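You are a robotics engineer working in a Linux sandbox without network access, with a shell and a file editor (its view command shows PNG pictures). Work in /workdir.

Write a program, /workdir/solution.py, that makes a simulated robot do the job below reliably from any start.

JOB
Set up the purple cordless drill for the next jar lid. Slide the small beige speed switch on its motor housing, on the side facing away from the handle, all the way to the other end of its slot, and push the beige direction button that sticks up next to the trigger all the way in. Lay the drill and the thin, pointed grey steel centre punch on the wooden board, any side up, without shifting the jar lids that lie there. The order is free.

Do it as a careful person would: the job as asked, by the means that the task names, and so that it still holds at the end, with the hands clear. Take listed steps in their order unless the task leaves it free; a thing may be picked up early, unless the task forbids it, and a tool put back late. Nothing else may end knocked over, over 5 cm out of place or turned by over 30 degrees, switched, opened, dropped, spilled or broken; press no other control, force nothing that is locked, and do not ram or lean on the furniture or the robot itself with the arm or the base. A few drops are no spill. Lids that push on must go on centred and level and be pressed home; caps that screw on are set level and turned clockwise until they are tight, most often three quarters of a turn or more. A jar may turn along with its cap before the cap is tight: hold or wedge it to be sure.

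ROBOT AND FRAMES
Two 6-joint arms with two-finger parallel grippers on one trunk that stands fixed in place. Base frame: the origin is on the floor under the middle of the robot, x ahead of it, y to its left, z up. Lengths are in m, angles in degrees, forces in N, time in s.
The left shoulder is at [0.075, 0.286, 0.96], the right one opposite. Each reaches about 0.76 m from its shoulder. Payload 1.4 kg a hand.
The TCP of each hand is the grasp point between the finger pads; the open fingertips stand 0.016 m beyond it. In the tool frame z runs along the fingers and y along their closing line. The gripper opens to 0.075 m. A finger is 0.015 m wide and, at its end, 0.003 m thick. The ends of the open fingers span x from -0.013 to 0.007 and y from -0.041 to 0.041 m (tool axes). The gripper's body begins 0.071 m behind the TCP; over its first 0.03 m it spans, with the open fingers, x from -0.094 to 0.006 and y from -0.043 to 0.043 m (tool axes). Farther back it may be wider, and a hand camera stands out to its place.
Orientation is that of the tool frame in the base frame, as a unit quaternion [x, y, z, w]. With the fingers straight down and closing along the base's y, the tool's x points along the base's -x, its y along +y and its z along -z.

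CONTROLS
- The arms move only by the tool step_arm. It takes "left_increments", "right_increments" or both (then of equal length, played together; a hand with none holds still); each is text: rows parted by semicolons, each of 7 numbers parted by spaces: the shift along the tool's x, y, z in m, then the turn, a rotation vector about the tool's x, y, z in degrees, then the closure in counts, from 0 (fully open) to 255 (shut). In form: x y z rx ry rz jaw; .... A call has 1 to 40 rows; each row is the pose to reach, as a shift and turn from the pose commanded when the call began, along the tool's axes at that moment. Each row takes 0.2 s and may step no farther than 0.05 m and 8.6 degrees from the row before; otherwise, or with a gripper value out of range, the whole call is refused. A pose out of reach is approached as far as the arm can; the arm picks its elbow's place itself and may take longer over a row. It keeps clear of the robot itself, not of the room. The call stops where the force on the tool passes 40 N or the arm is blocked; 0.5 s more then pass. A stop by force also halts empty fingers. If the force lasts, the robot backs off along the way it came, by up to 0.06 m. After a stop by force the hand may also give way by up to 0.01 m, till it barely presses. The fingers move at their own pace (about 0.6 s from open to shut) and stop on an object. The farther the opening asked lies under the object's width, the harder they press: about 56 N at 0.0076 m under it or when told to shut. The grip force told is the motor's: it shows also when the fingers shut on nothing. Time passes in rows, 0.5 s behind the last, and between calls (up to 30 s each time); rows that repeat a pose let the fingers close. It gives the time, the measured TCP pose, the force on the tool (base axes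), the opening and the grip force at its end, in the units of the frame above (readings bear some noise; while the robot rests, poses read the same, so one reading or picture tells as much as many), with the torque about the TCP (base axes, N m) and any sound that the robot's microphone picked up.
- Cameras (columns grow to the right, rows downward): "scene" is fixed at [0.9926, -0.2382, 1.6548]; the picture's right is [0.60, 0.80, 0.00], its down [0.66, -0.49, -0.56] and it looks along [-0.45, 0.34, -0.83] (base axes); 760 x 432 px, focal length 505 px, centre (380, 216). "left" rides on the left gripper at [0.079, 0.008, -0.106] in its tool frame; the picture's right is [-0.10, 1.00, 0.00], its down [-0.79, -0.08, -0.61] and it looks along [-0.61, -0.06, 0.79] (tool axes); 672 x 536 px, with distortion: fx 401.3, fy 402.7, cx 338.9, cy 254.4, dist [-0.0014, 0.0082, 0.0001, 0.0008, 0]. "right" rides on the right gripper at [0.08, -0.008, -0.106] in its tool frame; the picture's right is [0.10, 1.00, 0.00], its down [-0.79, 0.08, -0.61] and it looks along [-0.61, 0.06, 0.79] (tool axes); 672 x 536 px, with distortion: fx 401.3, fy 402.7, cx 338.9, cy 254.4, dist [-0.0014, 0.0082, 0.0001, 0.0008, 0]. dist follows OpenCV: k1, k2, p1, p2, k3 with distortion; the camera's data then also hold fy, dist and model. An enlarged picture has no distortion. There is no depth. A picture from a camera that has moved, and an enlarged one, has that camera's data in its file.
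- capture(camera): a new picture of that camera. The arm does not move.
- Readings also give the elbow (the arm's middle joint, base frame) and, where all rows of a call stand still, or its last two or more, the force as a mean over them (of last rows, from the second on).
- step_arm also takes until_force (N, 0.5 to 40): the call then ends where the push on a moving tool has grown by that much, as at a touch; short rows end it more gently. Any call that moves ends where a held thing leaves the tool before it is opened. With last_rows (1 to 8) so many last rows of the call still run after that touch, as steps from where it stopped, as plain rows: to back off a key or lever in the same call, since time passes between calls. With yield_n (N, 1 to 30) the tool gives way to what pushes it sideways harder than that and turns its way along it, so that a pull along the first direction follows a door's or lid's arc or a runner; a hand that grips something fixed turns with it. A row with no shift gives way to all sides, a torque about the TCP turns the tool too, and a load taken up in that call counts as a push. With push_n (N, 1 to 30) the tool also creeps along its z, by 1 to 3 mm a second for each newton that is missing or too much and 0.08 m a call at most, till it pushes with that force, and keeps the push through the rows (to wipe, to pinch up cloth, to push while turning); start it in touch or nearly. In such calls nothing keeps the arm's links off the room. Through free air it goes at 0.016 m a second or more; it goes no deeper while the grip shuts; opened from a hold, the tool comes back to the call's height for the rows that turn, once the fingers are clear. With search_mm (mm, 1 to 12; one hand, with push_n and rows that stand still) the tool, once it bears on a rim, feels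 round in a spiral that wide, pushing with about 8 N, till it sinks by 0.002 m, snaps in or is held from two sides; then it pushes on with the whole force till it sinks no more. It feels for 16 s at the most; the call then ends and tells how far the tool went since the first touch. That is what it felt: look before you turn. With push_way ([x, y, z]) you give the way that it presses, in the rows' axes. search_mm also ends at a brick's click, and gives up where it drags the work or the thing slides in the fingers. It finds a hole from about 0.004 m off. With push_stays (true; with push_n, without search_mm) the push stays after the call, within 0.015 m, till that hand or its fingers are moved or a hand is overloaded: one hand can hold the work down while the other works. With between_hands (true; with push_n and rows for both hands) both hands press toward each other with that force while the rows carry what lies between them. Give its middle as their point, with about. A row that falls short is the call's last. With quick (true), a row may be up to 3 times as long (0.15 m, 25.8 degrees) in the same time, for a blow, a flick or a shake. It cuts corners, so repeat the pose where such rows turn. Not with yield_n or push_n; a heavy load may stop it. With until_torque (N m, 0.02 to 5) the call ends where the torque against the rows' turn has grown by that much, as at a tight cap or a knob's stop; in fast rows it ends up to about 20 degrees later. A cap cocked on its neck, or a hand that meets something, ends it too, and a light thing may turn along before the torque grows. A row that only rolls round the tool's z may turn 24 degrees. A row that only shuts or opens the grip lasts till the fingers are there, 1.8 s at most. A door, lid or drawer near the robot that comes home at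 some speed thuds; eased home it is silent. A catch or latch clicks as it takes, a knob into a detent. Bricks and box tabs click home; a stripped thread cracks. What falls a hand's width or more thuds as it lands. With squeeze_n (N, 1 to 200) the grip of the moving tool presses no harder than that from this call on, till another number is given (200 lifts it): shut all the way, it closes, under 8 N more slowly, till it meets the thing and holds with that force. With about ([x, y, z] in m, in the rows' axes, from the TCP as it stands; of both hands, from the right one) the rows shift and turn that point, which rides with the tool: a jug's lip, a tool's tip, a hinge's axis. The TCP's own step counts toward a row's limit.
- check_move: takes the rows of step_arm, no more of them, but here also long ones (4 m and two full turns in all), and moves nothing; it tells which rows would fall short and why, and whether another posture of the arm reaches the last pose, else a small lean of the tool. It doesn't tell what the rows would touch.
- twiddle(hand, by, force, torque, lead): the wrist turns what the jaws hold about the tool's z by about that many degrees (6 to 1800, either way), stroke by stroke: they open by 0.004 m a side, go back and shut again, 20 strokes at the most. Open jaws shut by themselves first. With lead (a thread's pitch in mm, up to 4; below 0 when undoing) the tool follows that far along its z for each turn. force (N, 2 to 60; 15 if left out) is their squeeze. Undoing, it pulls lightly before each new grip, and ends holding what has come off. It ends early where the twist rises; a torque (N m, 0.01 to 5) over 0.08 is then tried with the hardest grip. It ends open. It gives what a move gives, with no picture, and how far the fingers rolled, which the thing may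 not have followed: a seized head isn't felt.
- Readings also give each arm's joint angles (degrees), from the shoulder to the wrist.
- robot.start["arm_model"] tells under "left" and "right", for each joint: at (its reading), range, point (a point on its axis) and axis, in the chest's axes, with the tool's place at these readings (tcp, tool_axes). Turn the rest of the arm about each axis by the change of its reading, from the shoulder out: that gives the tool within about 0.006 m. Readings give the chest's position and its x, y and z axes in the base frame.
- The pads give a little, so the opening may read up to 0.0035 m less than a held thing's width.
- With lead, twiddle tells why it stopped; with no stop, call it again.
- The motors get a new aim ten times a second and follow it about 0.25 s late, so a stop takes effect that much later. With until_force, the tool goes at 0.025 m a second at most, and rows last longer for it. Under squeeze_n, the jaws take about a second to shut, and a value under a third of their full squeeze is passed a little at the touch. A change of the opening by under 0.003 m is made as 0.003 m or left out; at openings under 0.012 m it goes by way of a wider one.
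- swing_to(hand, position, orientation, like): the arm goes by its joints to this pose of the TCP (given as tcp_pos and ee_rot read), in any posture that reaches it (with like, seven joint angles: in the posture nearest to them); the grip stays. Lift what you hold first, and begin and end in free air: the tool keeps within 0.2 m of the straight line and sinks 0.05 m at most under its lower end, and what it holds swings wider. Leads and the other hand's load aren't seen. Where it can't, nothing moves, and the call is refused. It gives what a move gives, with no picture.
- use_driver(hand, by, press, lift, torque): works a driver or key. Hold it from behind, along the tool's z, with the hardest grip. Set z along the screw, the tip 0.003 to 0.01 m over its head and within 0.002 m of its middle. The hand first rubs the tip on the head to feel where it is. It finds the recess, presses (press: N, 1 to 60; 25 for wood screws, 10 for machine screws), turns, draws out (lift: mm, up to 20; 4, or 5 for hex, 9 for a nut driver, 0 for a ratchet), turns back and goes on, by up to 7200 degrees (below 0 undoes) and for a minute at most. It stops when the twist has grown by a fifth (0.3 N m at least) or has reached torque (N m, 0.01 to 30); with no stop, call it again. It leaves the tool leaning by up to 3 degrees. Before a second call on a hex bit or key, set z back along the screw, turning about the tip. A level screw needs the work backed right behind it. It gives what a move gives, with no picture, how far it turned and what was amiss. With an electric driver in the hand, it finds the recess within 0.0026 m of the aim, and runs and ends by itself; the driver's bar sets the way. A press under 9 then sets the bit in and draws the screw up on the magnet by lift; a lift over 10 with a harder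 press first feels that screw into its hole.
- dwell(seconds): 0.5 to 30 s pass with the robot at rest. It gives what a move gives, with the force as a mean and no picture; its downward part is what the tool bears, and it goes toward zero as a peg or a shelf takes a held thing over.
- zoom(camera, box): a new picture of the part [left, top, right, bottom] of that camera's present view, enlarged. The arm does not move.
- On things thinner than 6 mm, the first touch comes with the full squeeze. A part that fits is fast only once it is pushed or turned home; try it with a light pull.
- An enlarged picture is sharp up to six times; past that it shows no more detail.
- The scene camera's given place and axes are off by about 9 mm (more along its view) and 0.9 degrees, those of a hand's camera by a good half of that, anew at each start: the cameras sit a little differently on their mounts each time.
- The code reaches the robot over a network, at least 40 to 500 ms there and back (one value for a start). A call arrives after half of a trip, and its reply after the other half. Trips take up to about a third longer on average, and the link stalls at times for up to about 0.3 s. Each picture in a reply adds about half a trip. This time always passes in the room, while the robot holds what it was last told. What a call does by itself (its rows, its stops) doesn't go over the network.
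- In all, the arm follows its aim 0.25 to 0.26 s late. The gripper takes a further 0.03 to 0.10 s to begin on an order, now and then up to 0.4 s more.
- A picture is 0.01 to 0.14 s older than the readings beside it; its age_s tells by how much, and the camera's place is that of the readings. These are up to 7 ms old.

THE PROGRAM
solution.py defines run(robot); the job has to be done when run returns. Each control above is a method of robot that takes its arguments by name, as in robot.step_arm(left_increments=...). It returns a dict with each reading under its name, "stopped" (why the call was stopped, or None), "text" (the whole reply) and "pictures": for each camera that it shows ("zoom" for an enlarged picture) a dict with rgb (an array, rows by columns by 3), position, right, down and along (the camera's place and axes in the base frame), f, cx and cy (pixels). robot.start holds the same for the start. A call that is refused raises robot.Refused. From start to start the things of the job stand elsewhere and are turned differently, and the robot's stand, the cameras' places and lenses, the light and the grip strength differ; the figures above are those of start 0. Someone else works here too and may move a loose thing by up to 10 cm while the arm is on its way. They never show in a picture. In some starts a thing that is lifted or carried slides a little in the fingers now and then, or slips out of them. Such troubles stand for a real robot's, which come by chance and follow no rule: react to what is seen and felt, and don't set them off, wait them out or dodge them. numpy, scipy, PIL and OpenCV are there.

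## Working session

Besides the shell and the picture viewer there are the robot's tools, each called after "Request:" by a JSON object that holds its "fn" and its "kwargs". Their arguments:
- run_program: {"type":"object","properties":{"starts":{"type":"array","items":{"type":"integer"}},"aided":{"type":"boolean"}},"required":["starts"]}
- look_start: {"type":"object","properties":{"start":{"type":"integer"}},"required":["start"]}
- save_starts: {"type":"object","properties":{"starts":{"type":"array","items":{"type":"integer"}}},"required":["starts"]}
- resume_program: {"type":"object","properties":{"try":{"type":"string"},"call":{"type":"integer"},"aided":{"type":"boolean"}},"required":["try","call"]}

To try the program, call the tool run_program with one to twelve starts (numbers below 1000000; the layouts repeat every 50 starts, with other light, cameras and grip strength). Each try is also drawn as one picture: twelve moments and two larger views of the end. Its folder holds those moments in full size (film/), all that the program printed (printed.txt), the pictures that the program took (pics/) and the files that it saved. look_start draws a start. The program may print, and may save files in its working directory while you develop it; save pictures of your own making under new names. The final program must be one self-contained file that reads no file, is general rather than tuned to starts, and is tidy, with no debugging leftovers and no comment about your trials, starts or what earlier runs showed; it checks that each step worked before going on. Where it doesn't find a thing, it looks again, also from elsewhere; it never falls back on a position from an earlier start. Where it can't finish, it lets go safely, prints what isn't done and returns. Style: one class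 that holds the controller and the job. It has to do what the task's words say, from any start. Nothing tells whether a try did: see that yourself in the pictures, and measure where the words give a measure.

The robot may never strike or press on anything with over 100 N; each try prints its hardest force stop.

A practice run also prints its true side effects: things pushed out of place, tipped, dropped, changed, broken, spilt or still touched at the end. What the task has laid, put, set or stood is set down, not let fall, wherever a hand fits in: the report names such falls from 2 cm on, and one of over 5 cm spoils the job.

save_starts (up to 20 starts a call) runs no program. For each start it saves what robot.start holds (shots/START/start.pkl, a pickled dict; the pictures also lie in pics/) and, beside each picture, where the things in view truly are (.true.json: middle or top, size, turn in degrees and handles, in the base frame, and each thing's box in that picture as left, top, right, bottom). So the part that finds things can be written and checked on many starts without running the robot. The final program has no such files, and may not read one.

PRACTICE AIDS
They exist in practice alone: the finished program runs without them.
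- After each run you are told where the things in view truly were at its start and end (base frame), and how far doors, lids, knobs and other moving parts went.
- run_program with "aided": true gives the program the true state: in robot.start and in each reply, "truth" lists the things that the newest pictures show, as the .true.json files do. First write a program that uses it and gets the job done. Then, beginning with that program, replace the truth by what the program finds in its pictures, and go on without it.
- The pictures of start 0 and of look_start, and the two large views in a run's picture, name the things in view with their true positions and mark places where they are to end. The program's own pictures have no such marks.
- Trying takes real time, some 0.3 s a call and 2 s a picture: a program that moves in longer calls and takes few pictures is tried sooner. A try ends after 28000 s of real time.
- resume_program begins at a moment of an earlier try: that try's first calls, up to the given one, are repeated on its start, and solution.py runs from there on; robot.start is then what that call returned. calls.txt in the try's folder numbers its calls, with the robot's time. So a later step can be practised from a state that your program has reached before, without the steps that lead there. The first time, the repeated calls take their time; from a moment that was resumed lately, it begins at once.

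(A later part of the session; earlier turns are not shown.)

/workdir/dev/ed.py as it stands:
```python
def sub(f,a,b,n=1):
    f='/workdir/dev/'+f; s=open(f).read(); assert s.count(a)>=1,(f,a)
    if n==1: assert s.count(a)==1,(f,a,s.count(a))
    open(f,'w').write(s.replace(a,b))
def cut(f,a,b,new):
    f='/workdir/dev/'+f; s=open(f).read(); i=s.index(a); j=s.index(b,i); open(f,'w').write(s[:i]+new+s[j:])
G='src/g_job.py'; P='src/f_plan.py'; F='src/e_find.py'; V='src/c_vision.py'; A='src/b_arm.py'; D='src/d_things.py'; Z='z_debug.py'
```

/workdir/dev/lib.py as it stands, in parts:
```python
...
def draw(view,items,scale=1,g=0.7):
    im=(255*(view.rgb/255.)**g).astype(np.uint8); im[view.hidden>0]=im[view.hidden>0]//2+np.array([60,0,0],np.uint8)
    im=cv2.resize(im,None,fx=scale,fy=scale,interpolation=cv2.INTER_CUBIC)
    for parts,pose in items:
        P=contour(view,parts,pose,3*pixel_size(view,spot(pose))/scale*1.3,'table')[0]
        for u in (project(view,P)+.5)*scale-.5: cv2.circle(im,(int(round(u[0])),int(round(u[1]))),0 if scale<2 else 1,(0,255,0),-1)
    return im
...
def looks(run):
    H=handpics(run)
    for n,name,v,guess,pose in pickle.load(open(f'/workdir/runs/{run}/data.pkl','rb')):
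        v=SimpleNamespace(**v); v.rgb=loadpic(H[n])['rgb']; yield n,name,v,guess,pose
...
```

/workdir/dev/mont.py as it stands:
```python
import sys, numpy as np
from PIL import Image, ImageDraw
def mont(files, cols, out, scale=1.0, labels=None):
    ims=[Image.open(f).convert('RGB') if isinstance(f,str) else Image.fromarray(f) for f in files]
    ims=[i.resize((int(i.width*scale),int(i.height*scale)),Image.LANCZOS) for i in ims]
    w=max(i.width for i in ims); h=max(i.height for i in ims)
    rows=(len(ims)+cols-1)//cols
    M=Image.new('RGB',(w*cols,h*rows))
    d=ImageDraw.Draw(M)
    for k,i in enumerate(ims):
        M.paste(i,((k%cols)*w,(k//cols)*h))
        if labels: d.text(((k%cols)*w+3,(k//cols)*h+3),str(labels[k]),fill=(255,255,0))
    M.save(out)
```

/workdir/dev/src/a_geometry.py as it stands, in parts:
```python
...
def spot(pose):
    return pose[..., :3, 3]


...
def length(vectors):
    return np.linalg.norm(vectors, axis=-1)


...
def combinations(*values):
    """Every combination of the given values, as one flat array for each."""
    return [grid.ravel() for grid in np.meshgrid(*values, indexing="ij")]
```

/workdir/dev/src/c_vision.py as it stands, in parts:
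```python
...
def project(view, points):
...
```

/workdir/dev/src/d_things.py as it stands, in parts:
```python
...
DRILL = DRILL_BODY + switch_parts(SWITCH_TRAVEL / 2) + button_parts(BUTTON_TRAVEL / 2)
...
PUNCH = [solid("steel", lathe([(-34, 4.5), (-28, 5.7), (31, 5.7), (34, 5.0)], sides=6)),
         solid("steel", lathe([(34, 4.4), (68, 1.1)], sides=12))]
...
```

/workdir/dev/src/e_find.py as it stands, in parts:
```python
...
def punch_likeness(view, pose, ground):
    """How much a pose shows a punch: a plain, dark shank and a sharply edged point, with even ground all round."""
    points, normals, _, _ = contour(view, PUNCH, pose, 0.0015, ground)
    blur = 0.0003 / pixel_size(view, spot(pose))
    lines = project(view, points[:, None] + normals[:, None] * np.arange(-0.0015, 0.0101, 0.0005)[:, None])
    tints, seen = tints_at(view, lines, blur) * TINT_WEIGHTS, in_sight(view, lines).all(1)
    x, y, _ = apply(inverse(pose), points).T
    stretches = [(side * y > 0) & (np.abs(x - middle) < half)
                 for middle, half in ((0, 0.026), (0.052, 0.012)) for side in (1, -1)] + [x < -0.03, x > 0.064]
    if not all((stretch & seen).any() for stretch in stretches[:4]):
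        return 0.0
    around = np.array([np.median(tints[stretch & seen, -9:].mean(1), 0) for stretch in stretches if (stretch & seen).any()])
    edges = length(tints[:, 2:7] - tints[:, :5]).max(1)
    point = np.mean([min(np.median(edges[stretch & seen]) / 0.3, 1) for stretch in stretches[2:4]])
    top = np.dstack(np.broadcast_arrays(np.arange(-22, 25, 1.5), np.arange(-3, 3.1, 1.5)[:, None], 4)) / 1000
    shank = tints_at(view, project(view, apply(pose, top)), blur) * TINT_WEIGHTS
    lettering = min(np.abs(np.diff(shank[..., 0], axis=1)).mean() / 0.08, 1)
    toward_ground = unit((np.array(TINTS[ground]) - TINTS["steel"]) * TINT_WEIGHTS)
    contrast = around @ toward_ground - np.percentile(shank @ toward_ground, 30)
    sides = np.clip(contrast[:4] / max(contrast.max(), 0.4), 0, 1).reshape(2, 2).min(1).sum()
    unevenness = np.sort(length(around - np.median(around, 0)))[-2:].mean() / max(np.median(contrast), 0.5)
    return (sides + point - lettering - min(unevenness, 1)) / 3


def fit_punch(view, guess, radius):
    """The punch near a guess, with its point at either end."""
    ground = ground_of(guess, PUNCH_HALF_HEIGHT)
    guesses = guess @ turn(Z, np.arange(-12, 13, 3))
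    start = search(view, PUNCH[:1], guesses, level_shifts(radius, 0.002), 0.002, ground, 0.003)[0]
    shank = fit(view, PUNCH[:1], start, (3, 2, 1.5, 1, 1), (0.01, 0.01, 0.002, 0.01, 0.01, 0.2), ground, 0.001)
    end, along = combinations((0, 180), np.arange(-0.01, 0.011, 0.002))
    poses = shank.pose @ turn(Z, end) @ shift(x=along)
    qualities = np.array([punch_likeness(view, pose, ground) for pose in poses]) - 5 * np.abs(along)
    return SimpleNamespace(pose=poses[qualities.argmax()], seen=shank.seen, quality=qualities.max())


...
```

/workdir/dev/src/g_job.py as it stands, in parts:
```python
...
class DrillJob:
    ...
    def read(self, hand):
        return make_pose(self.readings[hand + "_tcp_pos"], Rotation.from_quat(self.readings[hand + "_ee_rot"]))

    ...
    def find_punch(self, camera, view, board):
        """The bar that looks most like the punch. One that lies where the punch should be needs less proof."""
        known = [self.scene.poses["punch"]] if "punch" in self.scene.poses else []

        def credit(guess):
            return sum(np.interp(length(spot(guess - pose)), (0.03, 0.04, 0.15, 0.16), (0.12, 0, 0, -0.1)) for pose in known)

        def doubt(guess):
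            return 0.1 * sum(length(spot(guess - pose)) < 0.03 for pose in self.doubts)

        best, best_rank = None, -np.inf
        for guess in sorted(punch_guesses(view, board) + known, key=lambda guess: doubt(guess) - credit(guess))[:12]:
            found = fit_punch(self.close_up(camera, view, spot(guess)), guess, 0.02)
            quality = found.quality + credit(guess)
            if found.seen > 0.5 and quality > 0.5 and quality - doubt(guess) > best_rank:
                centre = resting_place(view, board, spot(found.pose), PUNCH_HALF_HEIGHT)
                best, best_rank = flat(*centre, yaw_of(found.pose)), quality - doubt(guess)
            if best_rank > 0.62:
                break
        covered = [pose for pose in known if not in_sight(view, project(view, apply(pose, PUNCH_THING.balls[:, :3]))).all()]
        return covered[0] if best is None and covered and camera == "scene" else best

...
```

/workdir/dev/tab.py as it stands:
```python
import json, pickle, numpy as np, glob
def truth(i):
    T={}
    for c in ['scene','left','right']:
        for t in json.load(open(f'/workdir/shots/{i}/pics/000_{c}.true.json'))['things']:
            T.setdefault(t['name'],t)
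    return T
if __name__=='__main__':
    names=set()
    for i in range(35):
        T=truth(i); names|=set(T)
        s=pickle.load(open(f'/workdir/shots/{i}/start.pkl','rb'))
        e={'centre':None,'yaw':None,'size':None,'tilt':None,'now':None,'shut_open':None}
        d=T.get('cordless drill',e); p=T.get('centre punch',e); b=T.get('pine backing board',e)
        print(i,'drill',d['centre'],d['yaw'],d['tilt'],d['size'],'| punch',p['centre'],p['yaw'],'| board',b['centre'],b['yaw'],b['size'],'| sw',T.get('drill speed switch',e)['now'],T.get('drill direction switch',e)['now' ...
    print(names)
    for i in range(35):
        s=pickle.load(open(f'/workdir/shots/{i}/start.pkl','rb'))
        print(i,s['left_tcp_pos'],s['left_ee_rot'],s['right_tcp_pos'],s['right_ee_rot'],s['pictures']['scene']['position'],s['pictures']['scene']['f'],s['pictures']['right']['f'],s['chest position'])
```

Request:
{"fn": "run_program", "kwargs": {"starts": [19,13,25,26,41,34,3,37], "aided": true}}

```text
start 19: the program ran to its end; ended at 401 s after 211 calls; force stops 0; side effects: none; picture: runs/024_start19/film.png
truly, at the start (base frame, m): drill speed switch middle [0.222, -0.524, 0.793], slid to 0.0 (shut 0.0, open 0.009); drill direction switch middle [0.283, -0.532, 0.797], slid to 0.004 (shut -0.004, open 0.004); cordless drill middle [0.312, -0.538, 0.793], turned 90.0 degrees; backing board top [0.59, -0.172, 0.793], turned -106.0 degrees; centre punch middle [0.201, -0.058, 0.765], turned 92.0 degrees; pine backing board middle [0.577, -0.22, 0.776], turned -106.0 degrees; drill chuck middle [0.251, -0.441, 0.793], turned to -0.0 degrees (shut 0.0, open 360.0); chalk marker middle [0.482, 0.081, 0.768], turned -86.0 degrees; drill trigger middle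 [0.301, -0.515, 0.793], slid to -0.0 (shut 0.0, open 0.007); tall chalkboard sticker middle [0.441, 0.16, 0.761], turned -94.0 degrees; screw band middle [0.52, -0.272, 0.801], turned -44.0 degrees; drilled jar lid middle [0.52, -0.272, 0.796], turned -44.0 degrees; marker cap middle [0.532, 0.085, 0.768], turned -86.0 degrees; oval chalkboard sticker middle [0.433, 0.22, 0.761], turned -94.0 degrees; battery pack middle [0.409, -0.544, 0.793], turned 90.0 degrees; sticker card middle [0.505, 0.185, 0.76], turned -94.0 degrees
truly, at the end (base frame, m): drill speed switch middle [0.676, -0.13, 0.826], slid to 0.009 (shut 0.0, open 0.009); cordless drill middle [0.585, -0.129, 0.826], turned -87.0 degrees; backing board top [0.59, -0.172, 0.793], turned -106.0 degrees; centre punch middle [0.605, -0.241, 0.798], turned -66.0 degrees; pine backing board middle [0.577, -0.22, 0.776], turned -106.0 degrees
truly, parts that move: drill speed switch slides from 0 (shut) to 9 (open) mm: 0 at the start, 0 to 9 on the way, 9 at the end; drill direction switch slides from -4 (shut) to 4 (open) mm: 4 at the start, -4 to 4 on the way, -4 at the end; drill chuck turns from 0 (shut) to 360 (open) degrees: -0 at the start, -0 to -0 on the way, -0 at the end; drill trigger slides from 0 (shut) to 7 (open) mm: -0 at the start, -0 to -0 on the way, -0 at the end; clippers handle turns from 0 (shut) to 20 (open) degrees: 20 at the start, 20 to 20 on the way, 20 at the end; binder cover turns from 0 (shut) to 100 (open) degrees: -0 at the start, -0 to -0 on the way, -0 at the end; binder spine turns from 0 (shut) to 88 (open) degrees: -0 at the start, -0 to -0 on the way, -0 at the end; binder rings turns from 0 (shut) to 35 (open) degrees: -0 at the start, -0 to -0 on the way, -0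 at the end
[41]punch r180 c17 [82]drill r-102 c6 [111]press [136]slide [182]drill r78 c6 [211]The job is done. cpu 60

start 13: the program ran to its end; ended at 720 s after 272 calls; force stops 0; side effects: none; picture: runs/024_start13/film.png
truly, at the start (base frame, m): cordless drill middle [0.637, -0.195, 0.793], turned 135.0 degrees; backing board top [0.522, 0.186, 0.793], turned 49.0 degrees; centre punch middle [0.237, 0.058, 0.765], turned -93.0 degrees; pine backing board middle [0.554, 0.225, 0.776], turned 49.0 degrees; chalk marker middle [0.318, 0.363, 0.768], turned -41.0 degrees; drill chuck middle [0.525, -0.169, 0.793], turned to -0.0 degrees (shut 0.0, open 360.0)
truly, at the end (base frame, m): drill speed switch middle [0.563, -0.249, 0.793], slid to 0.0 (shut 0.0, open 0.009); cordless drill middle [0.637, -0.195, 0.793], turned 135.0 degrees; backing board top [0.522, 0.186, 0.793], turned 49.0 degrees; centre punch middle [0.237, 0.058, 0.765], turned -93.0 degrees; pine backing board middle [0.554, 0.225, 0.776], turned 49.0 degrees; drill chuck middle [0.525, -0.169, 0.793], turned to -0.0 degrees (shut 0.0, open 360.0); chalk marker middle [0.318, 0.363, 0.768], turned -41.0 degrees; drill trigger middle [0.612, -0.186, 0.793], slid to -0.0 (shut 0.0, open 0.007)
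truly, parts that move: drill chuck turns from 0 (shut) to 360 (open) degrees: -0 at the start, -0 to -0 on the way, -0 at the end; drill direction switch slides from -4 (shut) to 4 (open) mm: 4 at the start, 4 to 4 on the way, 4 at the end; drill trigger slides from 0 (shut) to 7 (open) mm: -0 at the start, -0 to -0 on the way, -0 at the end; drill speed switch slides from 0 (shut) to 9 (open) mm: 0 at the start, 0 to 0 on the way, 0 at the end
[9]punch l180 c8 [16]Trouble: an arm couldn't follow its way. [26]punch l180 c9 [31]Trouble: an arm couldn't follow its way. [41]punch l180 c9 [46]Trouble: an arm couldn't follow its way. [56]punch l180 c9 [61]Trouble: an arm couldn't follow its way. [71]punch l180 c9 [76]Trouble: an arm couldn't follow its way. [86]punch l180 c9 [91]Trouble: an arm couldn't follow its way. [101]punch l180 c9 [106]Trouble: an arm couldn't follow its way. [116]punch l180 c9 [121]Trouble: an arm couldn't follow its way. [131]punch l180 c9 [136]Trouble: an arm couldn't follow its way. [146]punch l180 c9 [151]Trouble: an arm couldn't follow its way. [161]punch l180 c9 [166]Trouble: an arm couldn't follow its way. [176]punch l180 c9 [181]Trouble: an arm couldn't follow its way. [191]punch l180 c9 [196]Trouble: an arm couldn't follow its way. [206]punch l180 c10 [211]Trouble: an arm couldn't follow its way. [221]punch l180 c10 [226]Trouble: an arm couldn't follow its way. [236]punch l180 c10 [241]Trouble: an arm couldn't follow its way. [251]punch l180 c10 [256]Trouble: an arm couldn't follow its way. [266]punch l180 c10 [271]Trouble: an arm couldn't follow its way. [272]Not done: slide the speed switch, push the direction button, lay the drill on the board, lay the punch on the board. cpu 89

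start 25: the program ran to its end; ended at 389 s after 214 calls; force stops 0; side effects: none; picture: runs/024_start25/film.png
truly, at the start (base frame, m): drill speed switch middle [0.527, -0.214, 0.793], slid to 0.0 (shut 0.0, open 0.009); drill direction switch middle [0.576, -0.176, 0.797], slid to 0.004 (shut -0.004, open 0.004); cordless drill middle [0.601, -0.16, 0.793], turned 135.0 degrees; backing board top [0.537, 0.264, 0.793], turned -162.0 degrees; centre punch middle [0.233, 0.035, 0.765], turned 98.0 degrees; pine backing board middle [0.489, 0.248, 0.776], turned -162.0 degrees; screw band middle [0.359, 0.14, 0.801], turned -87.0 degrees; pilot-holed jar lid middle [0.359, 0.14, 0.796], turned -87.0 degrees; metal shaving middle [0.323, 0.218, 0.794], turned -22.0 degrees; wood shaving middle [0.374, 0.273, 0.794], turned 118.0 degrees; drill chuck middle [0.489, -0.134, 0.793], turned to -0.0 degrees (shut 0.0, open 360.0); screw band middle [0.415, 0.267, 0.801], turned -101.0 degrees; drilled jar lid middle [0.415, 0.267, 0.796], turned -101.0 degrees; drill trigger middle [0.577, -0.151, 0.793], slid to -0.0 (shut 0.0, open 0.007); chalk marker middle [0.283, 0.398, 0.768], turned -41.0 degrees; battery pack middle [0.674, -0.096, 0.793], turned 135.0 degrees
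truly, at the end (base frame, m): drill speed switch middle [0.631, 0.336, 0.826], slid to 0.009 (shut 0.0, open 0.009); drill direction switch middle [0.605, 0.281, 0.822], slid to -0.004 (shut -0.004, open 0.004); cordless drill middle [0.586, 0.257, 0.826], turned -26.0 degrees; backing board top [0.537, 0.264, 0.793], turned -162.0 degrees; centre punch middle [0.495, 0.275, 0.798], turned 74.0 degrees; pine backing board middle [0.489, 0.248, 0.776], turned -162.0 degrees; chalk marker middle [0.283, 0.398, 0.768], turned -41.0 degrees; wood shaving middle [0.374, 0.273, 0.794], turned 118.0 degrees; screw band middle [0.415, 0.267, 0.801], turned -101.0 degrees; drilled jar lid middle [0.415, 0.267, 0.796], turned -101.0 degrees
truly, parts that move: drill speed switch slides from 0 (shut) to 9 (open) mm: 0 at the start, 0 to 9 on the way, 9 at the end; drill direction switch slides from -4 (shut) to 4 (open) mm: 4 at the start, -4 to 4 on the way, -4 at the end; drill chuck turns from 0 (shut) to 360 (open) degrees: -0 at the start, -0.2 to -0 on the way, -0.2 at the end; drill trigger slides from 0 (shut) to 7 (open) mm: -0 at the start, -0 to -0 on the way, -0 at the end; binder cover turns from 0 (shut) to 100 (open) degrees: -0 at the start, -0 to -0 on the way, -0 at the end; clippers handle turns from 0 (shut) to 20 (open) degrees: 20 at the start, 20 to 20 on the way, 20 at the end; binder spine turns from 0 (shut) to 88 (open) degrees: -0 at the start, -0 to -0 on the way, -0 at the end
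[9]punch l0 c10 [27]Trouble: the fingers missed the punch. [36]punch l0 c9 [43]Trouble: an arm couldn't follow its way. [52]punch l0 c9 [85]drill r-102 c8 [113]press [138]slide [184]drill l78 c7 [214]The job is done. cpu 43

start 26: the program ran to its end; ended at 472 s after 290 calls; force stops 0; side effects: none; picture: runs/024_start26/film.png
truly, at the start (base frame, m): drill speed switch middle [0.598, -0.284, 0.793], slid to 0.0 (shut 0.0, open 0.009); drill direction switch middle [0.647, -0.247, 0.797], slid to 0.004 (shut -0.004, open 0.004); cordless drill middle [0.672, -0.231, 0.793], turned 135.0 degrees; backing board top [0.742, 0.224, 0.793], turned -130.0 degrees; centre punch middle [0.354, 0.172, 0.765], turned -56.0 degrees; pine backing board middle [0.711, 0.185, 0.776], turned -130.0 degrees; chalk marker middle [0.354, 0.327, 0.768], turned -41.0 degrees; tall chalkboard sticker middle [0.269, 0.354, 0.761], turned -49.0 degrees; marker cap middle [0.387, 0.366, 0.768], turned -41.0 degrees; screw band middle [0.638, 0.161, 0.801], turned -69.0 degrees; drill chuck middle [0.56, -0.205, 0.793], turned to -0.0 degrees (shut 0.0, open 360.0); screw band middle [0.657, 0.025, 0.801], turned -55.0 degrees; drilled jar lid middle [0.638, 0.161, 0.796], turned -69.0 degrees; pilot-holed jar lid middle [0.657, 0.025, 0.796], turned -55.0 degrees; sticker card middle [0.297, 0.417, 0.76], turned -49.0 degrees; long chalkboard sticker middle [0.312, 0.429, 0.761], turned -49.0 degrees
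truly, at the end (base frame, m): drill speed switch middle [0.502, -0.263, 0.793], slid to 0.0 (shut 0.0, open 0.009); drill direction switch middle [0.55, -0.226, 0.797], slid to 0.004 (shut -0.004, open 0.004); cordless drill middle [0.576, -0.21, 0.793], turned 135.0 degrees; backing board top [0.743, 0.224, 0.793], turned -130.0 degrees; centre punch middle [0.682, 0.217, 0.798], turned 151.0 degrees; pine backing board middle [0.711, 0.185, 0.776], turned -130.0 degrees; binder cover middle [0.141, 0.609, 0.792], turned to -0.0 degrees (shut 0.0, open 100.0); punched card page middle [0.145, 0.605, 0.764], turned -39.0 degrees; ring binder middle [0.141, 0.608, 0.774], turned -39.0 degrees; oval chalkboard sticker middle [0.257, 0.422, 0.761], turned -49.0 degrees; oval chalkboard sticker middle [0.221, 0.39, 0.761], turned -49.0 degrees; square chalkboard sticker middle [0.324, 0.48, 0.761], turned -49.0 degrees; sticker card middle [0.297, 0.417, 0.76], turned -49.0 degrees; long chalkboard sticker middle [0.312, 0.429, 0.761], turned -49.0 degrees; tall chalkboard sticker middle [0.269, 0.354, 0.761], turned -49.0 degrees; oval chalkboard sticker middle [0.362, 0.435, 0.761], turned -49.0 degrees
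truly, parts that move: drill speed switch slides from 0 (shut) to 9 (open) mm: 0 at the start, 0 to 0 on the way, 0 at the end; drill direction switch slides from -4 (shut) to 4 (open) mm: 4 at the start, 4 to 4 on the way, 4 at the end; drill chuck turns from 0 (shut) to 360 (open) degrees: -0 at the start, -0 to -0 on the way, -0 at the end; binder cover turns from 0 (shut) to 100 (open) degrees: -0 at the start, -0 to -0 on the way, -0 at the end; drill trigger slides from 0 (shut) to 7 (open) mm: -0 at the start, -0 to -0 on the way, -0 at the end; binder spine turns from 0 (shut) to 88 (open) degrees: -0 at the start, -0 to -0 on the way, -0 at the end
[11]punch l180 c20 [49]punch l0 c23 [56]Trouble: the punch isn't where it was seen. [76]punch l180 c24 [125]drill r180 c7 [184]punch l0 c16 [218]Trouble: found no way to handle the drill.++++++++++++ [290]Not done: slide the speed switch, push the direction button, lay the drill on the board. cpu 174

start 41: the program ran to its end; ended at 401 s after 188 calls; force stops 0; side effects: none; picture: runs/024_start41/film.png
truly, at the start (base frame, m): drill direction switch middle [0.647, -0.247, 0.797], slid to 0.004 (shut -0.004, open 0.004); cordless drill middle [0.672, -0.231, 0.793], turned 135.0 degrees; backing board top [0.637, 0.109, 0.793], turned -143.0 degrees; centre punch middle [0.294, 0.109, 0.765], turned -93.0 degrees; pine backing board middle [0.597, 0.079, 0.776], turned -143.0 degrees; screw band middle [0.521, 0.072, 0.801], turned -82.0 degrees; drilled jar lid middle [0.521, 0.072, 0.796], turned -82.0 degrees; screw band middle [0.509, -0.065, 0.801], turned -68.0 degrees; pilot-holed jar lid middle [0.509, -0.065, 0.796], turned -68.0 degrees; chalk marker middle [0.354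, 0.327, 0.768], turned -41.0 degrees; tall chalkboard sticker middle [0.269, 0.354, 0.761], turned -49.0 degrees; marker cap middle [0.387, 0.366, 0.768], turned -41.0 degrees; oval chalkboard sticker middle [0.221, 0.39, 0.761], turned -49.0 degrees; drill chuck middle [0.56, -0.205, 0.793], turned to -0.0 degrees (shut 0.0, open 360.0); sticker card middle [0.297, 0.417, 0.76], turned -49.0 degrees; oval chalkboard sticker middle [0.257, 0.422, 0.761], turned -49.0 degrees
truly, at the end (base frame, m): drill speed switch middle [0.749, 0.094, 0.827], slid to 0.009 (shut 0.0, open 0.009); cordless drill middle [0.669, 0.135, 0.827], turned -114.0 degrees; backing board top [0.637, 0.109, 0.793], turned -143.0 degrees; centre punch middle [0.59, 0.028, 0.798], turned -143.0 degrees; pine backing board middle [0.597, 0.079, 0.776], turned -143.0 degrees; binder cover middle [0.141, 0.609, 0.792], turned to -0.0 degrees (shut 0.0, open 100.0); punched card page middle [0.145, 0.605, 0.764], turned -39.0 degrees; ring binder middle [0.141, 0.608, 0.774], turned -39.0 degrees; oval chalkboard sticker middle [0.257, 0.422, 0.761], turned -49.0 degrees; oval chalkboard sticker middle [0.221, 0.39, 0.761], turned -49.0 degrees; square chalkboard sticker middle [0.324, 0.48, 0.761], turned -49.0 degrees; sticker card middle [0.297, 0.417, 0.76], turned -49.0 degrees; long chalkboard sticker middle [0.312, 0.429, 0.761], turned -49.0 degrees; tall chalkboard sticker middle [0.269, 0.354, 0.761], turned -49.0 degrees; oval chalkboard sticker middle [0.362, 0.435, 0.761], turned -49.0 degrees; chalk marker middle [0.414, 0.57, 0.768], turned -122.0 degrees
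truly, parts that move: drill direction switch slides from -4 (shut) to 4 (open) mm: 4 at the start, -4 to 4 on the way, -4 at the end; drill chuck turns from 0 (shut) to 360 (open) degrees: -0 at the start, -0.1 to -0 on the way, -0.1 at the end; binder cover turns from 0 (shut) to 100 (open) degrees: -0 at the start, -0 to -0 on the way, -0 at the end; drill trigger slides from 0 (shut) to 7 (open) mm: -0 at the start, -0 to -0 on the way, -0 at the end; drill speed switch slides from 0 (shut) to 9 (open) mm: 0 at the start, 0 to 9 on the way, 9 at the end
[13]punch r0 c9 [49]drill r180 c6 [76]drill r-102 c9 [98]press [122]slide [163]drill l78 c10 [188]The job is done. cpu 71

start 34: the program ran to its end; ended at 742 s after 344 calls; force stops 0; side effects: none; picture: runs/024_start34/film.png
truly, at the start (base frame, m): drill speed switch middle [0.633, -0.249, 0.793], slid to 0.0 (shut 0.0, open 0.009); drill direction switch middle [0.682, -0.212, 0.797], slid to 0.004 (shut -0.004, open 0.004); cordless drill middle [0.707, -0.195, 0.793], turned 135.0 degrees; backing board top [0.573, 0.19, 0.793], turned 65.0 degrees; centre punch middle [0.479, -0.062, 0.765], turned 109.0 degrees; pine backing board middle [0.593, 0.236, 0.776], turned 65.0 degrees; drill chuck middle [0.595, -0.169, 0.793], turned to -0.0 degrees (shut 0.0, open 360.0); chalk marker middle [0.389, 0.363, 0.768], turned -41.0 degrees; tall chalkboard sticker middle [0.304, 0.39, 0.761], turned -49.0 degrees; drill trigger middle [0.683, -0.187, 0.793], slid to -0.0 (shut 0.0, open 0.007); oval chalkboard sticker middle [0.257, 0.426, 0.761], turned -49.0 degrees; marker cap middle [0.422, 0.401, 0.768], turned -41.0 degrees
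truly, at the end (base frame, m): drill speed switch middle [0.618, 0.086, 0.826], slid to 0.009 (shut 0.0, open 0.009); drill direction switch middle [0.567, 0.12, 0.822], slid to -0.004 (shut -0.004, open 0.004); cordless drill middle [0.547, 0.142, 0.826], turned -125.0 degrees; centre punch middle [0.58, 0.245, 0.798], turned 134.0 degrees; pine backing board middle [0.593, 0.236, 0.776], turned 65.0 degrees; binder cover middle [0.176, 0.644, 0.792], turned to -0.0 degrees (shut 0.0, open 100.0); punched card page middle [0.18, 0.641, 0.764], turned -39.0 degrees; ring binder middle [0.177, 0.643, 0.774], turned -39.0 degrees; oval chalkboard sticker middle [0.257, 0.426, 0.761], turned -49.0 degrees; oval chalkboard sticker middle [0.293, 0.457, 0.761], turned -49.0 degrees; sticker card middle [0.332, 0.453, 0.76], turned -49.0 degrees; tall chalkboard sticker middle [0.304, 0.39, 0.761], turned -49.0 degrees; long chalkboard sticker middle [0.347, 0.464, 0.761], turned -49.0 degrees; square chalkboard sticker middle [0.36, 0.516, 0.761], turned -49.0 degrees; oval chalkboard sticker middle [0.398, 0.47, 0.761], turned -49.0 degrees; chalk marker middle [0.389, 0.363, 0.768], turned -41.0 degrees
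truly, parts that move: drill speed switch slides from 0 (shut) to 9 (open) mm: 0 at the start, 0 to 9 on the way, 9 at the end; drill direction switch slides from -4 (shut) to 4 (open) mm: 4 at the start, -4 to 4 on the way, -4 at the end; drill chuck turns from 0 (shut) to 360 (open) degrees: -0 at the start, -0.2 to -0 on the way, -0.2 at the end; drill trigger slides from 0 (shut) to 7 (open) mm: -0 at the start, -0 to -0 on the way, -0 at the end; binder cover turns from 0 (shut) to 100 (open) degrees: -0 at the start, -0 to -0 on the way, -0 at the end; binder spine turns from 0 (shut) to 88 (open) degrees: -0 at the start, -0 to -0 on the way, -0 at the end
[41]punch l0 c7 [58]Trouble: an arm couldn't follow its way. [67]punch l0 c8 [76]Trouble: an arm couldn't follow its way. [85]punch l0 c8 [97]Trouble: the left hand stays 12 mm off its aim. [106]punch l0 c8 [115]Trouble: an arm couldn't follow its way. [124]punch l0 c8 [133]Trouble: an arm couldn't follow its way. [142]punch l0 c9 [152]Trouble: an arm couldn't follow its way. [161]punch l0 c9 [195]drill r180 c7 [224]drill r-102 c11 [249]press [272]slide [318]drill l78 c8 [344]The job is done. cpu 119

start 3: the program ran to its end; ended at 320 s after 185 calls; force stops 0; side effects: none; picture: runs/024_start3/film.png
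truly, at the start (base frame, m): drill speed switch middle [0.563, -0.249, 0.793], slid to 0.0 (shut 0.0, open 0.009); cordless drill middle [0.637, -0.195, 0.793], turned 135.0 degrees; backing board top [0.609, 0.232, 0.793], turned -141.0 degrees; centre punch middle [0.298, 0.072, 0.765], turned -108.0 degrees; pine backing board middle [0.57, 0.2, 0.776], turned -141.0 degrees; screw band middle [0.486, 0.053, 0.801], turned -66.0 degrees; pilot-holed jar lid middle [0.486, 0.053, 0.796], turned -66.0 degrees; screw band middle [0.494, 0.191, 0.801], turned -80.0 degrees; drilled jar lid middle [0.494, 0.191, 0.796], turned -80.0 degrees; chalk marker middle [0.318, 0.363, 0.768], turned -41.0 degrees; tall chalkboard sticker middle [0.234, 0.39, 0.761], turned -49.0 degrees; marker cap middle [0.352, 0.401, 0.768], turned -41.0 degrees; drill chuck middle [0.525, -0.169, 0.793], turned to -0.0 degrees (shut 0.0, open 360.0); oval chalkboard sticker middle [0.186, 0.426, 0.761], turned -49.0 degrees; sticker card middle [0.262, 0.453, 0.76], turned -49.0 degrees; oval chalkboard sticker middle [0.222, 0.457, 0.761], turned -49.0 degrees
truly, at the end (base frame, m): drill speed switch middle [0.722, 0.222, 0.826], slid to 0.009 (shut 0.0, open 0.009); cordless drill middle [0.641, 0.26, 0.826], turned -112.0 degrees; centre punch middle [0.59, 0.16, 0.798], turned -131.0 degrees; pine backing board middle [0.57, 0.2, 0.776], turned -141.0 degrees; binder cover middle [0.105, 0.644, 0.792], turned to -0.0 degrees (shut 0.0, open 100.0); oval chalkboard sticker middle [0.222, 0.457, 0.761], turned -49.0 degrees; oval chalkboard sticker middle [0.186, 0.426, 0.761], turned -49.0 degrees; punched card page middle [0.11, 0.641, 0.764], turned -39.0 degrees; sticker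 card middle [0.262, 0.453, 0.76], turned -49.0 degrees; ring binder middle [0.106, 0.643, 0.774], turned -39.0 degrees; long chalkboard sticker middle [0.276, 0.464, 0.761], turned -49.0 degrees; square chalkboard sticker middle [0.289, 0.516, 0.761], turned -49.0 degrees; tall chalkboard sticker middle [0.234, 0.39, 0.761], turned -49.0 degrees; oval chalkboard sticker middle [0.327, 0.47, 0.761], turned -49.0 degrees; chalk marker middle [0.318, 0.363, 0.768], turned -41.0 degrees; marker cap middle [0.352, 0.401, 0.768], turned -41.0 degrees
truly, parts that move: drill speed switch slides from 0 (shut) to 9 (open) mm: 0 at the start, 0 to 9 on the way, 9 at the end; drill chuck turns from 0 (shut) to 360 (open) degrees: -0 at the start, -0.2 to -0 on the way, -0.2 at the end; binder cover turns from 0 (shut) to 100 (open) degrees: -0 at the start, -0 to -0 on the way, -0 at the end; drill trigger slides from 0 (shut) to 7 (open) mm: -0 at the start, -0 to -0 on the way, -0 at the end; clippers handle turns from 0 (shut) to 20 (open) degrees: 20 at the start, 20 to 20 on the way, 20 at the end; drill direction switch slides from -4 (shut) to 4 (open) mm: 4 at the start, -4 to 4 on the way, -4 at the end
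[11]punch l180 c8 [49]drill r-102 c10 [80]press [104]slide [148]drill l78 c9 [185]The job is done. cpu 54

start 37: the program ran to its end; ended at 347 s after 175 calls; force stops 0; side effects: none; picture: runs/024_start37/film.png
truly, at the start (base frame, m): drill speed switch middle [0.563, -0.249, 0.793], slid to 0.0 (shut 0.0, open 0.009); drill direction switch middle [0.611, -0.212, 0.797], slid to 0.004 (shut -0.004, open 0.004); cordless drill middle [0.637, -0.195, 0.793], turned 135.0 degrees; backing board top [0.539, 0.295, 0.793], turned -52.0 degrees; centre punch middle [0.33, 0.215, 0.765], turned -40.0 degrees; pine backing board middle [0.571, 0.256, 0.776], turned -52.0 degrees; chalk marker middle [0.318, 0.363, 0.768], turned -41.0 degrees; screw band middle [0.579, 0.18, 0.801], turned 9.0 degrees; drilled jar lid middle [0.579, 0.18, 0.796], turned 9.0 degrees; tall chalkboard sticker middle [0.234, 0.39, 0.761], turned -49.0 degrees; drill chuck middle [0.525, -0.169, 0.793], turned to -0.0 degrees (shut 0.0, open 360.0); marker cap middle [0.352, 0.401, 0.768], turned -41.0 degrees; oval chalkboard sticker middle [0.186, 0.426, 0.761], turned -49.0 degrees; sticker card middle [0.262, 0.453, 0.76], turned -49.0 degrees
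truly, at the end (base frame, m): drill direction switch middle [0.512, 0.37, 0.822], slid to -0.004 (shut -0.004, open 0.004); cordless drill middle [0.488, 0.351, 0.826], turned -41.0 degrees; backing board top [0.539, 0.295, 0.793], turned -52.0 degrees; centre punch middle [0.522, 0.254, 0.798], turned -110.0 degrees; pine backing board middle [0.571, 0.256, 0.776], turned -52.0 degrees; binder cover middle [0.105, 0.644, 0.792], turned to -0.0 degrees (shut 0.0, open 100.0); punched card page middle [0.11, 0.641, 0.764], turned -39.0 degrees; ring binder middle [0.106, 0.643, 0.774], turned -39.0 degrees; oval chalkboard sticker middle [0.222, 0.457, 0.761], turned -49.0 degrees; oval chalkboard sticker middle [0.186, 0.426, 0.761], turned -49.0 degrees; sticker card middle [0.262, 0.453, 0.76], turned -49.0 degrees; square chalkboard sticker middle [0.289, 0.516, 0.761], turned -49.0 degrees; long chalkboard sticker middle [0.276, 0.464, 0.761], turned -49.0 degrees; tall chalkboard sticker middle [0.234, 0.39, 0.761], turned -49.0 degrees; oval chalkboard sticker middle [0.327, 0.47, 0.761], turned -49.0 degrees; chalk marker middle [0.379, 0.605, 0.768], turned -122.0 degrees
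truly, parts that move: drill speed switch slides from 0 (shut) to 9 (open) mm: 0 at the start, 0 to 9 on the way, 9 at the end; drill direction switch slides from -4 (shut) to 4 (open) mm: 4 at the start, -4 to 4 on the way, -4 at the end; drill chuck turns from 0 (shut) to 360 (open) degrees: -0 at the start, -0 to -0 on the way, -0 at the end; binder cover turns from 0 (shut) to 100 (open) degrees: -0 at the start, -0 to -0 on the way, -0 at the end; drill trigger slides from 0 (shut) to 7 (open) mm: -0 at the start, -0 to -0 on the way, -0 at the end; clippers handle turns from 0 (shut) to 20 (open) degrees: 20 at the start, 20 to 20 on the way, 20 at the end
[9]punch l180 c7 [45]drill r-102 c9 [77]press [101]slide [144]drill l78 c8 [175]The job is done. cpu 41
```

```bash
cd /workdir; for r in 13 25 34; do echo "--- $r"; grep -B3 -A1 '!!' runs/024_start$r/detail.txt | grep -v "^--\|travel" | cut -c1-175 | sed 's/D=.*P=/P=/; s/B=.*//; s/out of reach, approached as far as the arm can//' | head -14; done; grep -A1 "^== punch" runs/024_start13/detail.txt | grep -v "^--" | paste - - | head -5
```

```text
--- 13
  # 14 l at [256  38 873] err [ 0  0 -1] [0 0 0] F [-1.2, 1.8, 0.2] w 0.0281   
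  # 15 capture left P=([237, 58, 765], -93.0, 0) 
  fit punch q 0.56 seen 0.90 moved [ 2 22  0] [   0.     0.  -178.3] at [236  57 765]
  !! left hand : row 37 (row 37: the arm would meet the robot's body; short by 0.003 m and 2.0 degrees)
  # 16 l at [235  50 831] err [10 -5 11] [  4 -11 -88] F [1.3, -2.5, -0.1] w 0.0281  REACH 
  # 29 l at [257  38 874] err [0 0 0] [0 0 0] F [-3.2, 4.0, -0.2] w 0.0281   
  # 30 capture left P=([237, 58, 765], -93.0, 0) 
  fit punch q 0.55 seen 0.91 moved [ 1 21  0] [   0.     0.  -178.2] at [235  57 765]
  !! left hand : row 38 (row 38: the arm would meet the robot's body; short by 0.003 m and 2.0 degrees)
  # 31 l at [234  52 832] err [ 9 -2 12] [  4 -11 -88] F [1.8, -2.9, -1.2] w 0.0281  REACH 
  # 44 l at [236  66 873] err [0 0 0] [0 0 0] F [-1.2, 2.0, 0.9] w 0.0281   
  # 45 capture left P=([237, 58, 765], -93.0, 0) 
  fit punch q 0.53 seen 0.87 moved [ 3 22 -1] [   0.    -0.  -178.8] at [238  60 764]
  !! left hand : row 40 (row 40: joint 6 at its end (1 is at the shoulder); short by 0.001 m and 7.0 degrees)
--- 25
  # 41 l at [228  47 820] err [0 0 0] [0 0 0] F [1.5, -2.6, 0.9] w 0.0276   
  # 42 capture left P=([238, 34, 765], 96.0, 30) 
  fit punch q 0.53 seen 1.00 moved [0 0 0] [   0.    -0.  -179.7] at [228  51 764]
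  !! left hand : row 21 (row 21: the arm would meet the robot's body; short by 0.0 m and 3.0 degrees)
  # 43 l at [229  52 810] err [ 2 -2 21] [   1    0 -149] F [1.7, -3.4, -0.9] w 0.0276  REACH 
--- 34
  # 54 l at [467 -33 821] err [0 0 1] [1 0 0] F [-9.1, 6.9, -0.6] w 0.0282   
  # 55 capture left P=([479, -62, 765], 109.0, 0) 
  fit punch q 0.52 seen 1.00 moved [ 3 -5 -2] [  -0.     0.2 -179.9] at [472 -44 762]
  !! left hand : row 12 (row 12: joint 6 at its end (1 is at the shoulder); short by 0.002 m and 9.0 degrees)
  # 58 l at [467 -36 787] err [-4  4 -1] [-11   6 -89] F [-3.3, 2.5, 1.3] w 0.0282  REACH 
  # 72 l at [465 -15 816] err [1 0 0] [0 0 1] F [-6.6, 4.7, 1.1] w 0.0286   
  # 73 capture left P=([481, -61, 765], 109.0, 30) 
  fit punch q 0.52 seen 1.00 moved [ 3 -4  0] [  -0.     0.  -179.6] at [475 -40 765]
  !! left hand : row 12 (row 12: joint 6 at its end (1 is at the shoulder); short by 0.002 m and 9.0 degrees)
  # 76 l at [471 -33 790] err [-4  7 -1] [-22  18 -88] F [-0.2, 0.9, 0.4] w 0.0286  REACH 
  # 111 l at [457 -17 816] err [-1  2  0] [1 0 0] F [-6.6, 4.5, 0.6] w 0.0279   
  # 112 capture left P=([473, -62, 765], 107.0, 30) 
  fit punch q 0.54 seen 1.00 moved [ 3 -2  0] [  -0.     0.  -177.6] at [467 -42 765]
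  !! left hand : row 10 (row 10: joint 6 at its end (1 is at the shoulder); short by 0.002 m and 9.0 degrees)
== punch l180 c8	   s-12 t0>0 up42 to [539 278 798] -91
== punch l180 c9	   s-12 t0>0 up42 to [539 278 798] -91
== punch l180 c9	   s0 t15>15 up42 to [535 218 798] 129
== punch l180 c9	   s0 t15>15 up42 to [535 218 798] 129
== punch l180 c9	   s0 t15>15 up42 to [535 218 798] 129
```

```bash
cd /workdir/dev && cat > t45.py <<'E'
exec(open('/workdir/dev/lib.py').read())
import sys
ims=[]
for a in sys.argv[1:]:
    run,k=a.split(':')
    for n,name,v,guess,pose in looks(run):
        if n==int(k):
            im=draw(v,[(DRILL if name=='drill' else PUNCH,pose)]); c=np.clip(project(v,spot(pose)).astype(int),(168,134),(504,402))
            ims.append(cv2.resize(im[c[1]-134:c[1]+134,c[0]-168:c[0]+168],None,fx=1.5,fy=1.5))
while len(ims)%4 and len(ims)>4: ims.append(ims[0]*0)
cv2.imwrite('/workdir/view/a.jpg',np.vstack([np.hstack(ims[i:i+4]) for i in range(0,len(ims),4)])[...,::-1])
E
python3 t45.py 024_start13:15 024_start25:42 024_start34:55 024_start26:56;  sed -n '/^== punch/,/^== Trouble/p' ../runs/024_start25/detail.txt | grep -v "travel\|swing\|punch?" | cut -c1-150 | sed 's/D=.*P=/P=/; s/B=.*//' | head -32 | tail -20
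```

```text
  fit punch q 0.49 seen 1.00 moved [2 1 0] [   0.1   -0.1 -179.9] at [222  51 765]
  # 21 l at [221  54 789] err [ 2  0 -1] [ 0  1 44] F [-0.9, 2.8, 1.9] w 0.0283   
  # 22 l at [220  55 789] err [ 0  1 -1] [-1  0 45] F [-0.7, 1.9, 0.2] w 0.0283   
  touch_down
  # 23 l at [221  54 786] err [ 1 -1  2] [0 0 0] F [-1.2, 1.4, 1.9] w 0.0283   
  # 24 l at [221  53 785] err [ 1 -2  5] [0 0 0] F [-1.0, 1.5, 4.7] w 0.0282   
  # 25 l at [221  53 784] err [ 1 -2 10] [0 0 0] F [-1.4, 3.8, 9.9] w 0.0281   
  # 26 l at [221  53 784] err [ 0  0 11] [0 0 0] F [-2.0, 3.3, 10.7] w 0.0281   
== Trouble: the fingers missed the punch.
== punch l0 c9
   s0 t0>0 up66 to [491 312 798] -102
  # 37 l at [234  46 878] err [1 0 2] [0 0 0] F [1.7, -0.2, 0.7] w 0.0749   
  # 39 l at [235  45 877] err [ 2 -2  1] [ 0 -1  0] F [0.7, 0.1, 1.4] w 0.0276   
  # 40 capture left P=([238, 34, 765], 96.0, 30) 
  fit punch q 0.84 seen 1.00 moved [-5  1 -1] [0.1 0.  3.2] at [228  51 764]
  # 41 l at [228  47 820] err [0 0 0] [0 0 0] F [1.5, -2.6, 0.9] w 0.0276   
  # 42 capture left P=([238, 34, 765], 96.0, 30) 
  fit punch q 0.53 seen 1.00 moved [0 0 0] [   0.    -0.  -179.7] at [228  51 764]
  !! left hand out of reach, approached as far as the arm can: row 21 (row 21: the arm would meet the robot's body; short by 0.0 m and 3.0 degrees)
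  # 43 l at [229  52 810] err [ 2 -2 21] [   1    0 -149] F [1.7, -3.4, -0.9] w 0.0276  REACH 
```

View /workdir/view/a.jpg

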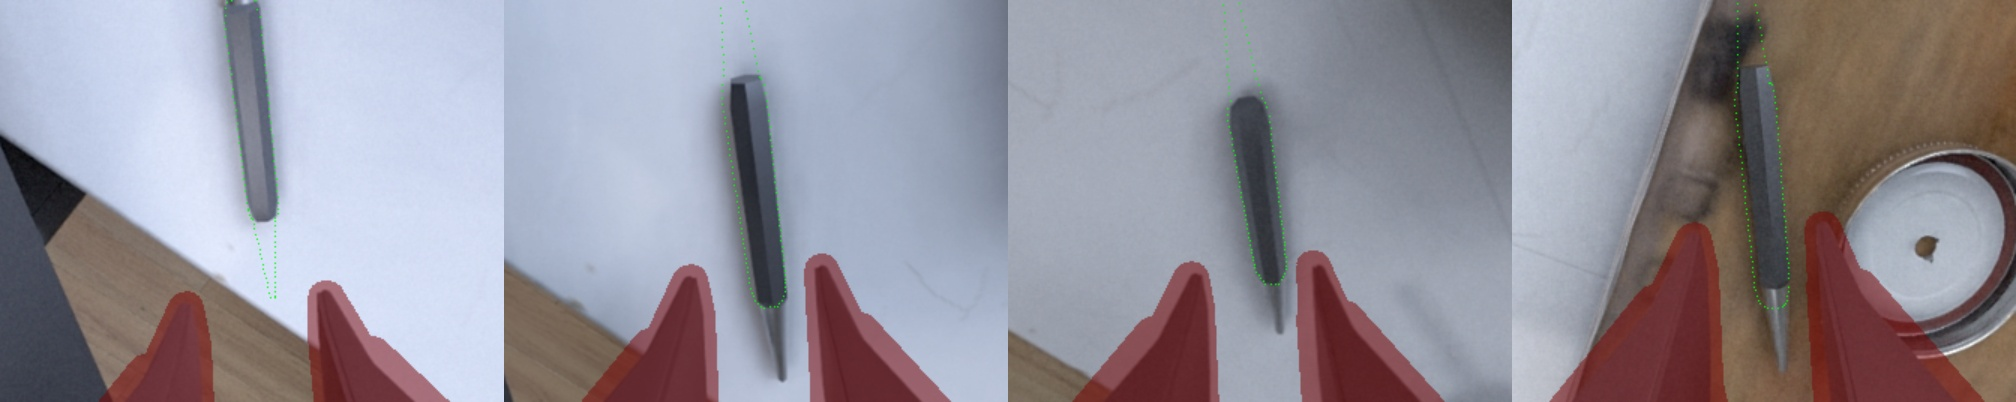

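```bash
cd /workdir/dev && python3 - <<'E'
from ed import *
cut(F,'    stretches = [(side * y > 0)','    top = np.dstack','''    stretches = [(side * y > 0) & (np.abs(x - middle) < half)
                 for middle, half in ((0, 0.026), (0.052, 0.012)) for side in (1, -1)] + [x < -0.03, x > 0.064]
    stretches = np.array(stretches) & seen
    if not stretches[:2].any(1).all():
        return 0.0
    around = np.array([np.median(tints[stretch if stretch.any() else stretches[count % 2], -9:].mean(1), 0)
                       for count, stretch in enumerate(stretches)])
    edges = length(tints[:, 2:7] - tints[:, :5]).max(1)
    point = np.mean([min(np.median(edges[stretch]) / 0.3, 1) if stretch.any() else 0.3 for stretch in stretches[2:4]])
''')
sub(F,'''def fit_punch(view, guess, radius):
    """The punch near a guess, with its point at either end."""''','''def fit_punch(view, guess, radius, turns=(0,)):
    """The punch near a guess that is turned by any of these angles."""''')
sub(F,'combinations((0, 180), np.arange(-0.01','combinations(turns, np.arange(-0.01')
sub(G,'guess, 0.02)\n','guess, 0.02, (0, 180))\n')
E
cat t41.py | head -30; python3 t41.py | tail -5 | cut -c1-400; grep "^SURVEY\|^==\|^   s" ../runs/024_start26/detail.txt | head -22 | cut -c1-150; grep capture ../runs/024_start26/detail.txt | grep scene | cut -c1-130 | uniq -f4 | head -12; ls ../runs/024_start26/map*
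```

```text
from t14 import *
R=[]
for n,v,g,real,P in punchset():
    if n.endswith('hand'): continue
    f=fit_punch(v,g,0.036 if '_h' in n else 0.02); R.append((f.quality,n,real,round(wrap(yaw_of(f.pose)-yaw_of(P))) if real else 0,f.seen))
R.sort()
print([(n,round(float(q),2)) for q,n,r,a,s in R if r][:10]); print([(n,round(float(q),2)) for q,n,r,a,s in R[::-1] if not r][:10]); print('flipped',[n for q,n,r,a,s in R if abs(a)>10], 'median',np.median([q for q,n,r,a,s in R if r]))
[('019_4_z022', 0.02), ('019_4_z038', 0.03), ('019_4_z007', 0.04), ('019_4_z156', 0.28), ('019_4_z227', 0.28), ('019_4_z195', 0.29), ('019_19_z102', 0.37), ('019_19_z079', 0.38), ('019_19_z010', 0.38), ('019_32_z057', 0.5)]
[('019_4_h349', 0.46), ('019_4_z162', 0.43), ('019_1_z006', 0.41), ('018_21_z054', 0.39), ('018_21_z229', 0.38), ('019_4_z229', 0.35), ('019_19_z008', 0.33), ('019_4_z158', 0.31), ('018_21_z006', 0.29), ('018_21_z227', 0.29)]
flipped ['019_4_z022', '019_4_z038', '019_4_z007', '019_4_z156', '019_4_z227', '019_4_z195', '019_19_z102', '019_19_z079', '019_19_z010', '019_32_z057', '019_32_z070', '019_32_z111', '019_7_z006', '019_32_z006', '019_40_z043', '019_40_z101', '019_1_z061', '019_1_z075', '019_40_z073', '019_40_z006', '018_21_z007', '019_1_z046'] median 0.7050942597816388
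SURVEY [('B', [711, 191, 793], 50), ('drill', [673, -228, 793], 135), ('punch', [357, 168, 765], 124)] lids 2
== punch l180 c20
   s-12 t0>0 up66 to [590 215 798] -100
SURVEY [('B', [711, 191, 793], 50), ('drill', [673, -227, 793], 135), ('punch', [589, 205, 798], -102)] lids 2
== punch l0 c23
   s12 t-10>-10 up90 to [590 215 798] -100
== Trouble: the punch isn't where it was seen.
SURVEY [('B', [711, 191, 793], 50), ('drill', [673, -228, 793], 135), ('punch', [589, 204, 798], -102)] lids 2
== punch l180 c24
   s-12 t15>15 up90 to [590 215 798] -100
SURVEY [('B', [711, 191, 793], 50), ('drill', [673, -227, 793], 135), ('punch', [591, 212, 798], -100)] lids 2
== drill r180 c7
   s0 t30>30 up0 to [ 573 -207  793] 135
SURVEY [('B', [711, 191, 793], 50), ('drill', [576, -207, 793], 135), ('punch', [577, 220, 798], -100)] lids 2
== punch l0 c16
   s12 t38>38 up54 to [683 214 798] -30
SURVEY [('B', [711, 191, 793], 50), ('drill', [576, -207, 793], 135), ('punch', [667, 232, 798], -29)] lids 2
== Trouble: found no way to handle the drill.
SURVEY [('B', [711, 191, 793], 50), ('drill', [576, -207, 793], 135), ('punch', [672, 229, 798], -29)] lids 2
== Trouble: found no way to handle the drill.
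SURVEY [('B', [711, 191, 793], 50), ('drill', [576, -207, 793], 135), ('punch', [667, 232, 798], -29)] lids 2
== Trouble: found no way to handle the drill.
  # 5 capture scene D=([672, -231, 793], 135.0, 90) P=([354, 172, 765], -56.0, 0) B=([711, 185, 776], -130.0, 0) sw=0.0 bt=0.004
  # 33 capture scene D=([672, -231, 793], 135.0, 90) P=([585, 185, 867], 79.0, 15) B=([711, 185, 776], -130.0, 0) sw=0.0 bt=0.004
  # 46 capture scene D=([672, -231, 793], 135.0, 90) P=([588, 185, 798], 78.0, 30) B=([711, 185, 776], -130.0, 0) sw=0.0 bt=0.004
  # 97 capture scene D=([672, -231, 793], 135.0, 90) P=([584, 193, 880], 80.0, 9) B=([711, 185, 776], -130.0, 0) sw=0.0 bt=0.004
  # 111 capture scene D=([672, -231, 793], 135.0, 90) P=([590, 194, 798], 80.0, 30) B=([711, 185, 776], -130.0, 0) sw=0.0 bt=0.004
  # 149 capture scene D=([576, -210, 793], 135.0, 90) P=([590, 194, 798], 80.0, 30) B=([711, 185, 776], -130.0, 0) sw=0.0 bt=0.004
  # 202 capture scene D=([576, -210, 793], 135.0, 90) P=([681, 218, 856], 150.0, 13) B=([711, 185, 776], -130.0, 0) sw=0.0 bt=0.00
  # 215 capture scene D=([576, -210, 793], 135.0, 90) P=([682, 217, 798], 151.0, 30) B=([711, 185, 776], -130.0, 0) sw=0.0 bt=0.00
../runs/024_start26/map011.png
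../runs/024_start26/map049.png
../runs/024_start26/map076.png
../runs/024_start26/map125.png
../runs/024_start26/map184.png
../runs/024_start26/map218.png
../runs/024_start26/map224.png
../runs/024_start26/map230.png
../runs/024_start26/map236.png
../runs/024_start26/map242.png
../runs/024_start26/map248.png
../runs/024_start26/map254.png
../runs/024_start26/map260.png
../runs/024_start26/map266.png
../runs/024_start26/map272.png
../runs/024_start26/map278.png
../runs/024_start26/map284.png
../runs/024_start26/map290.png
```

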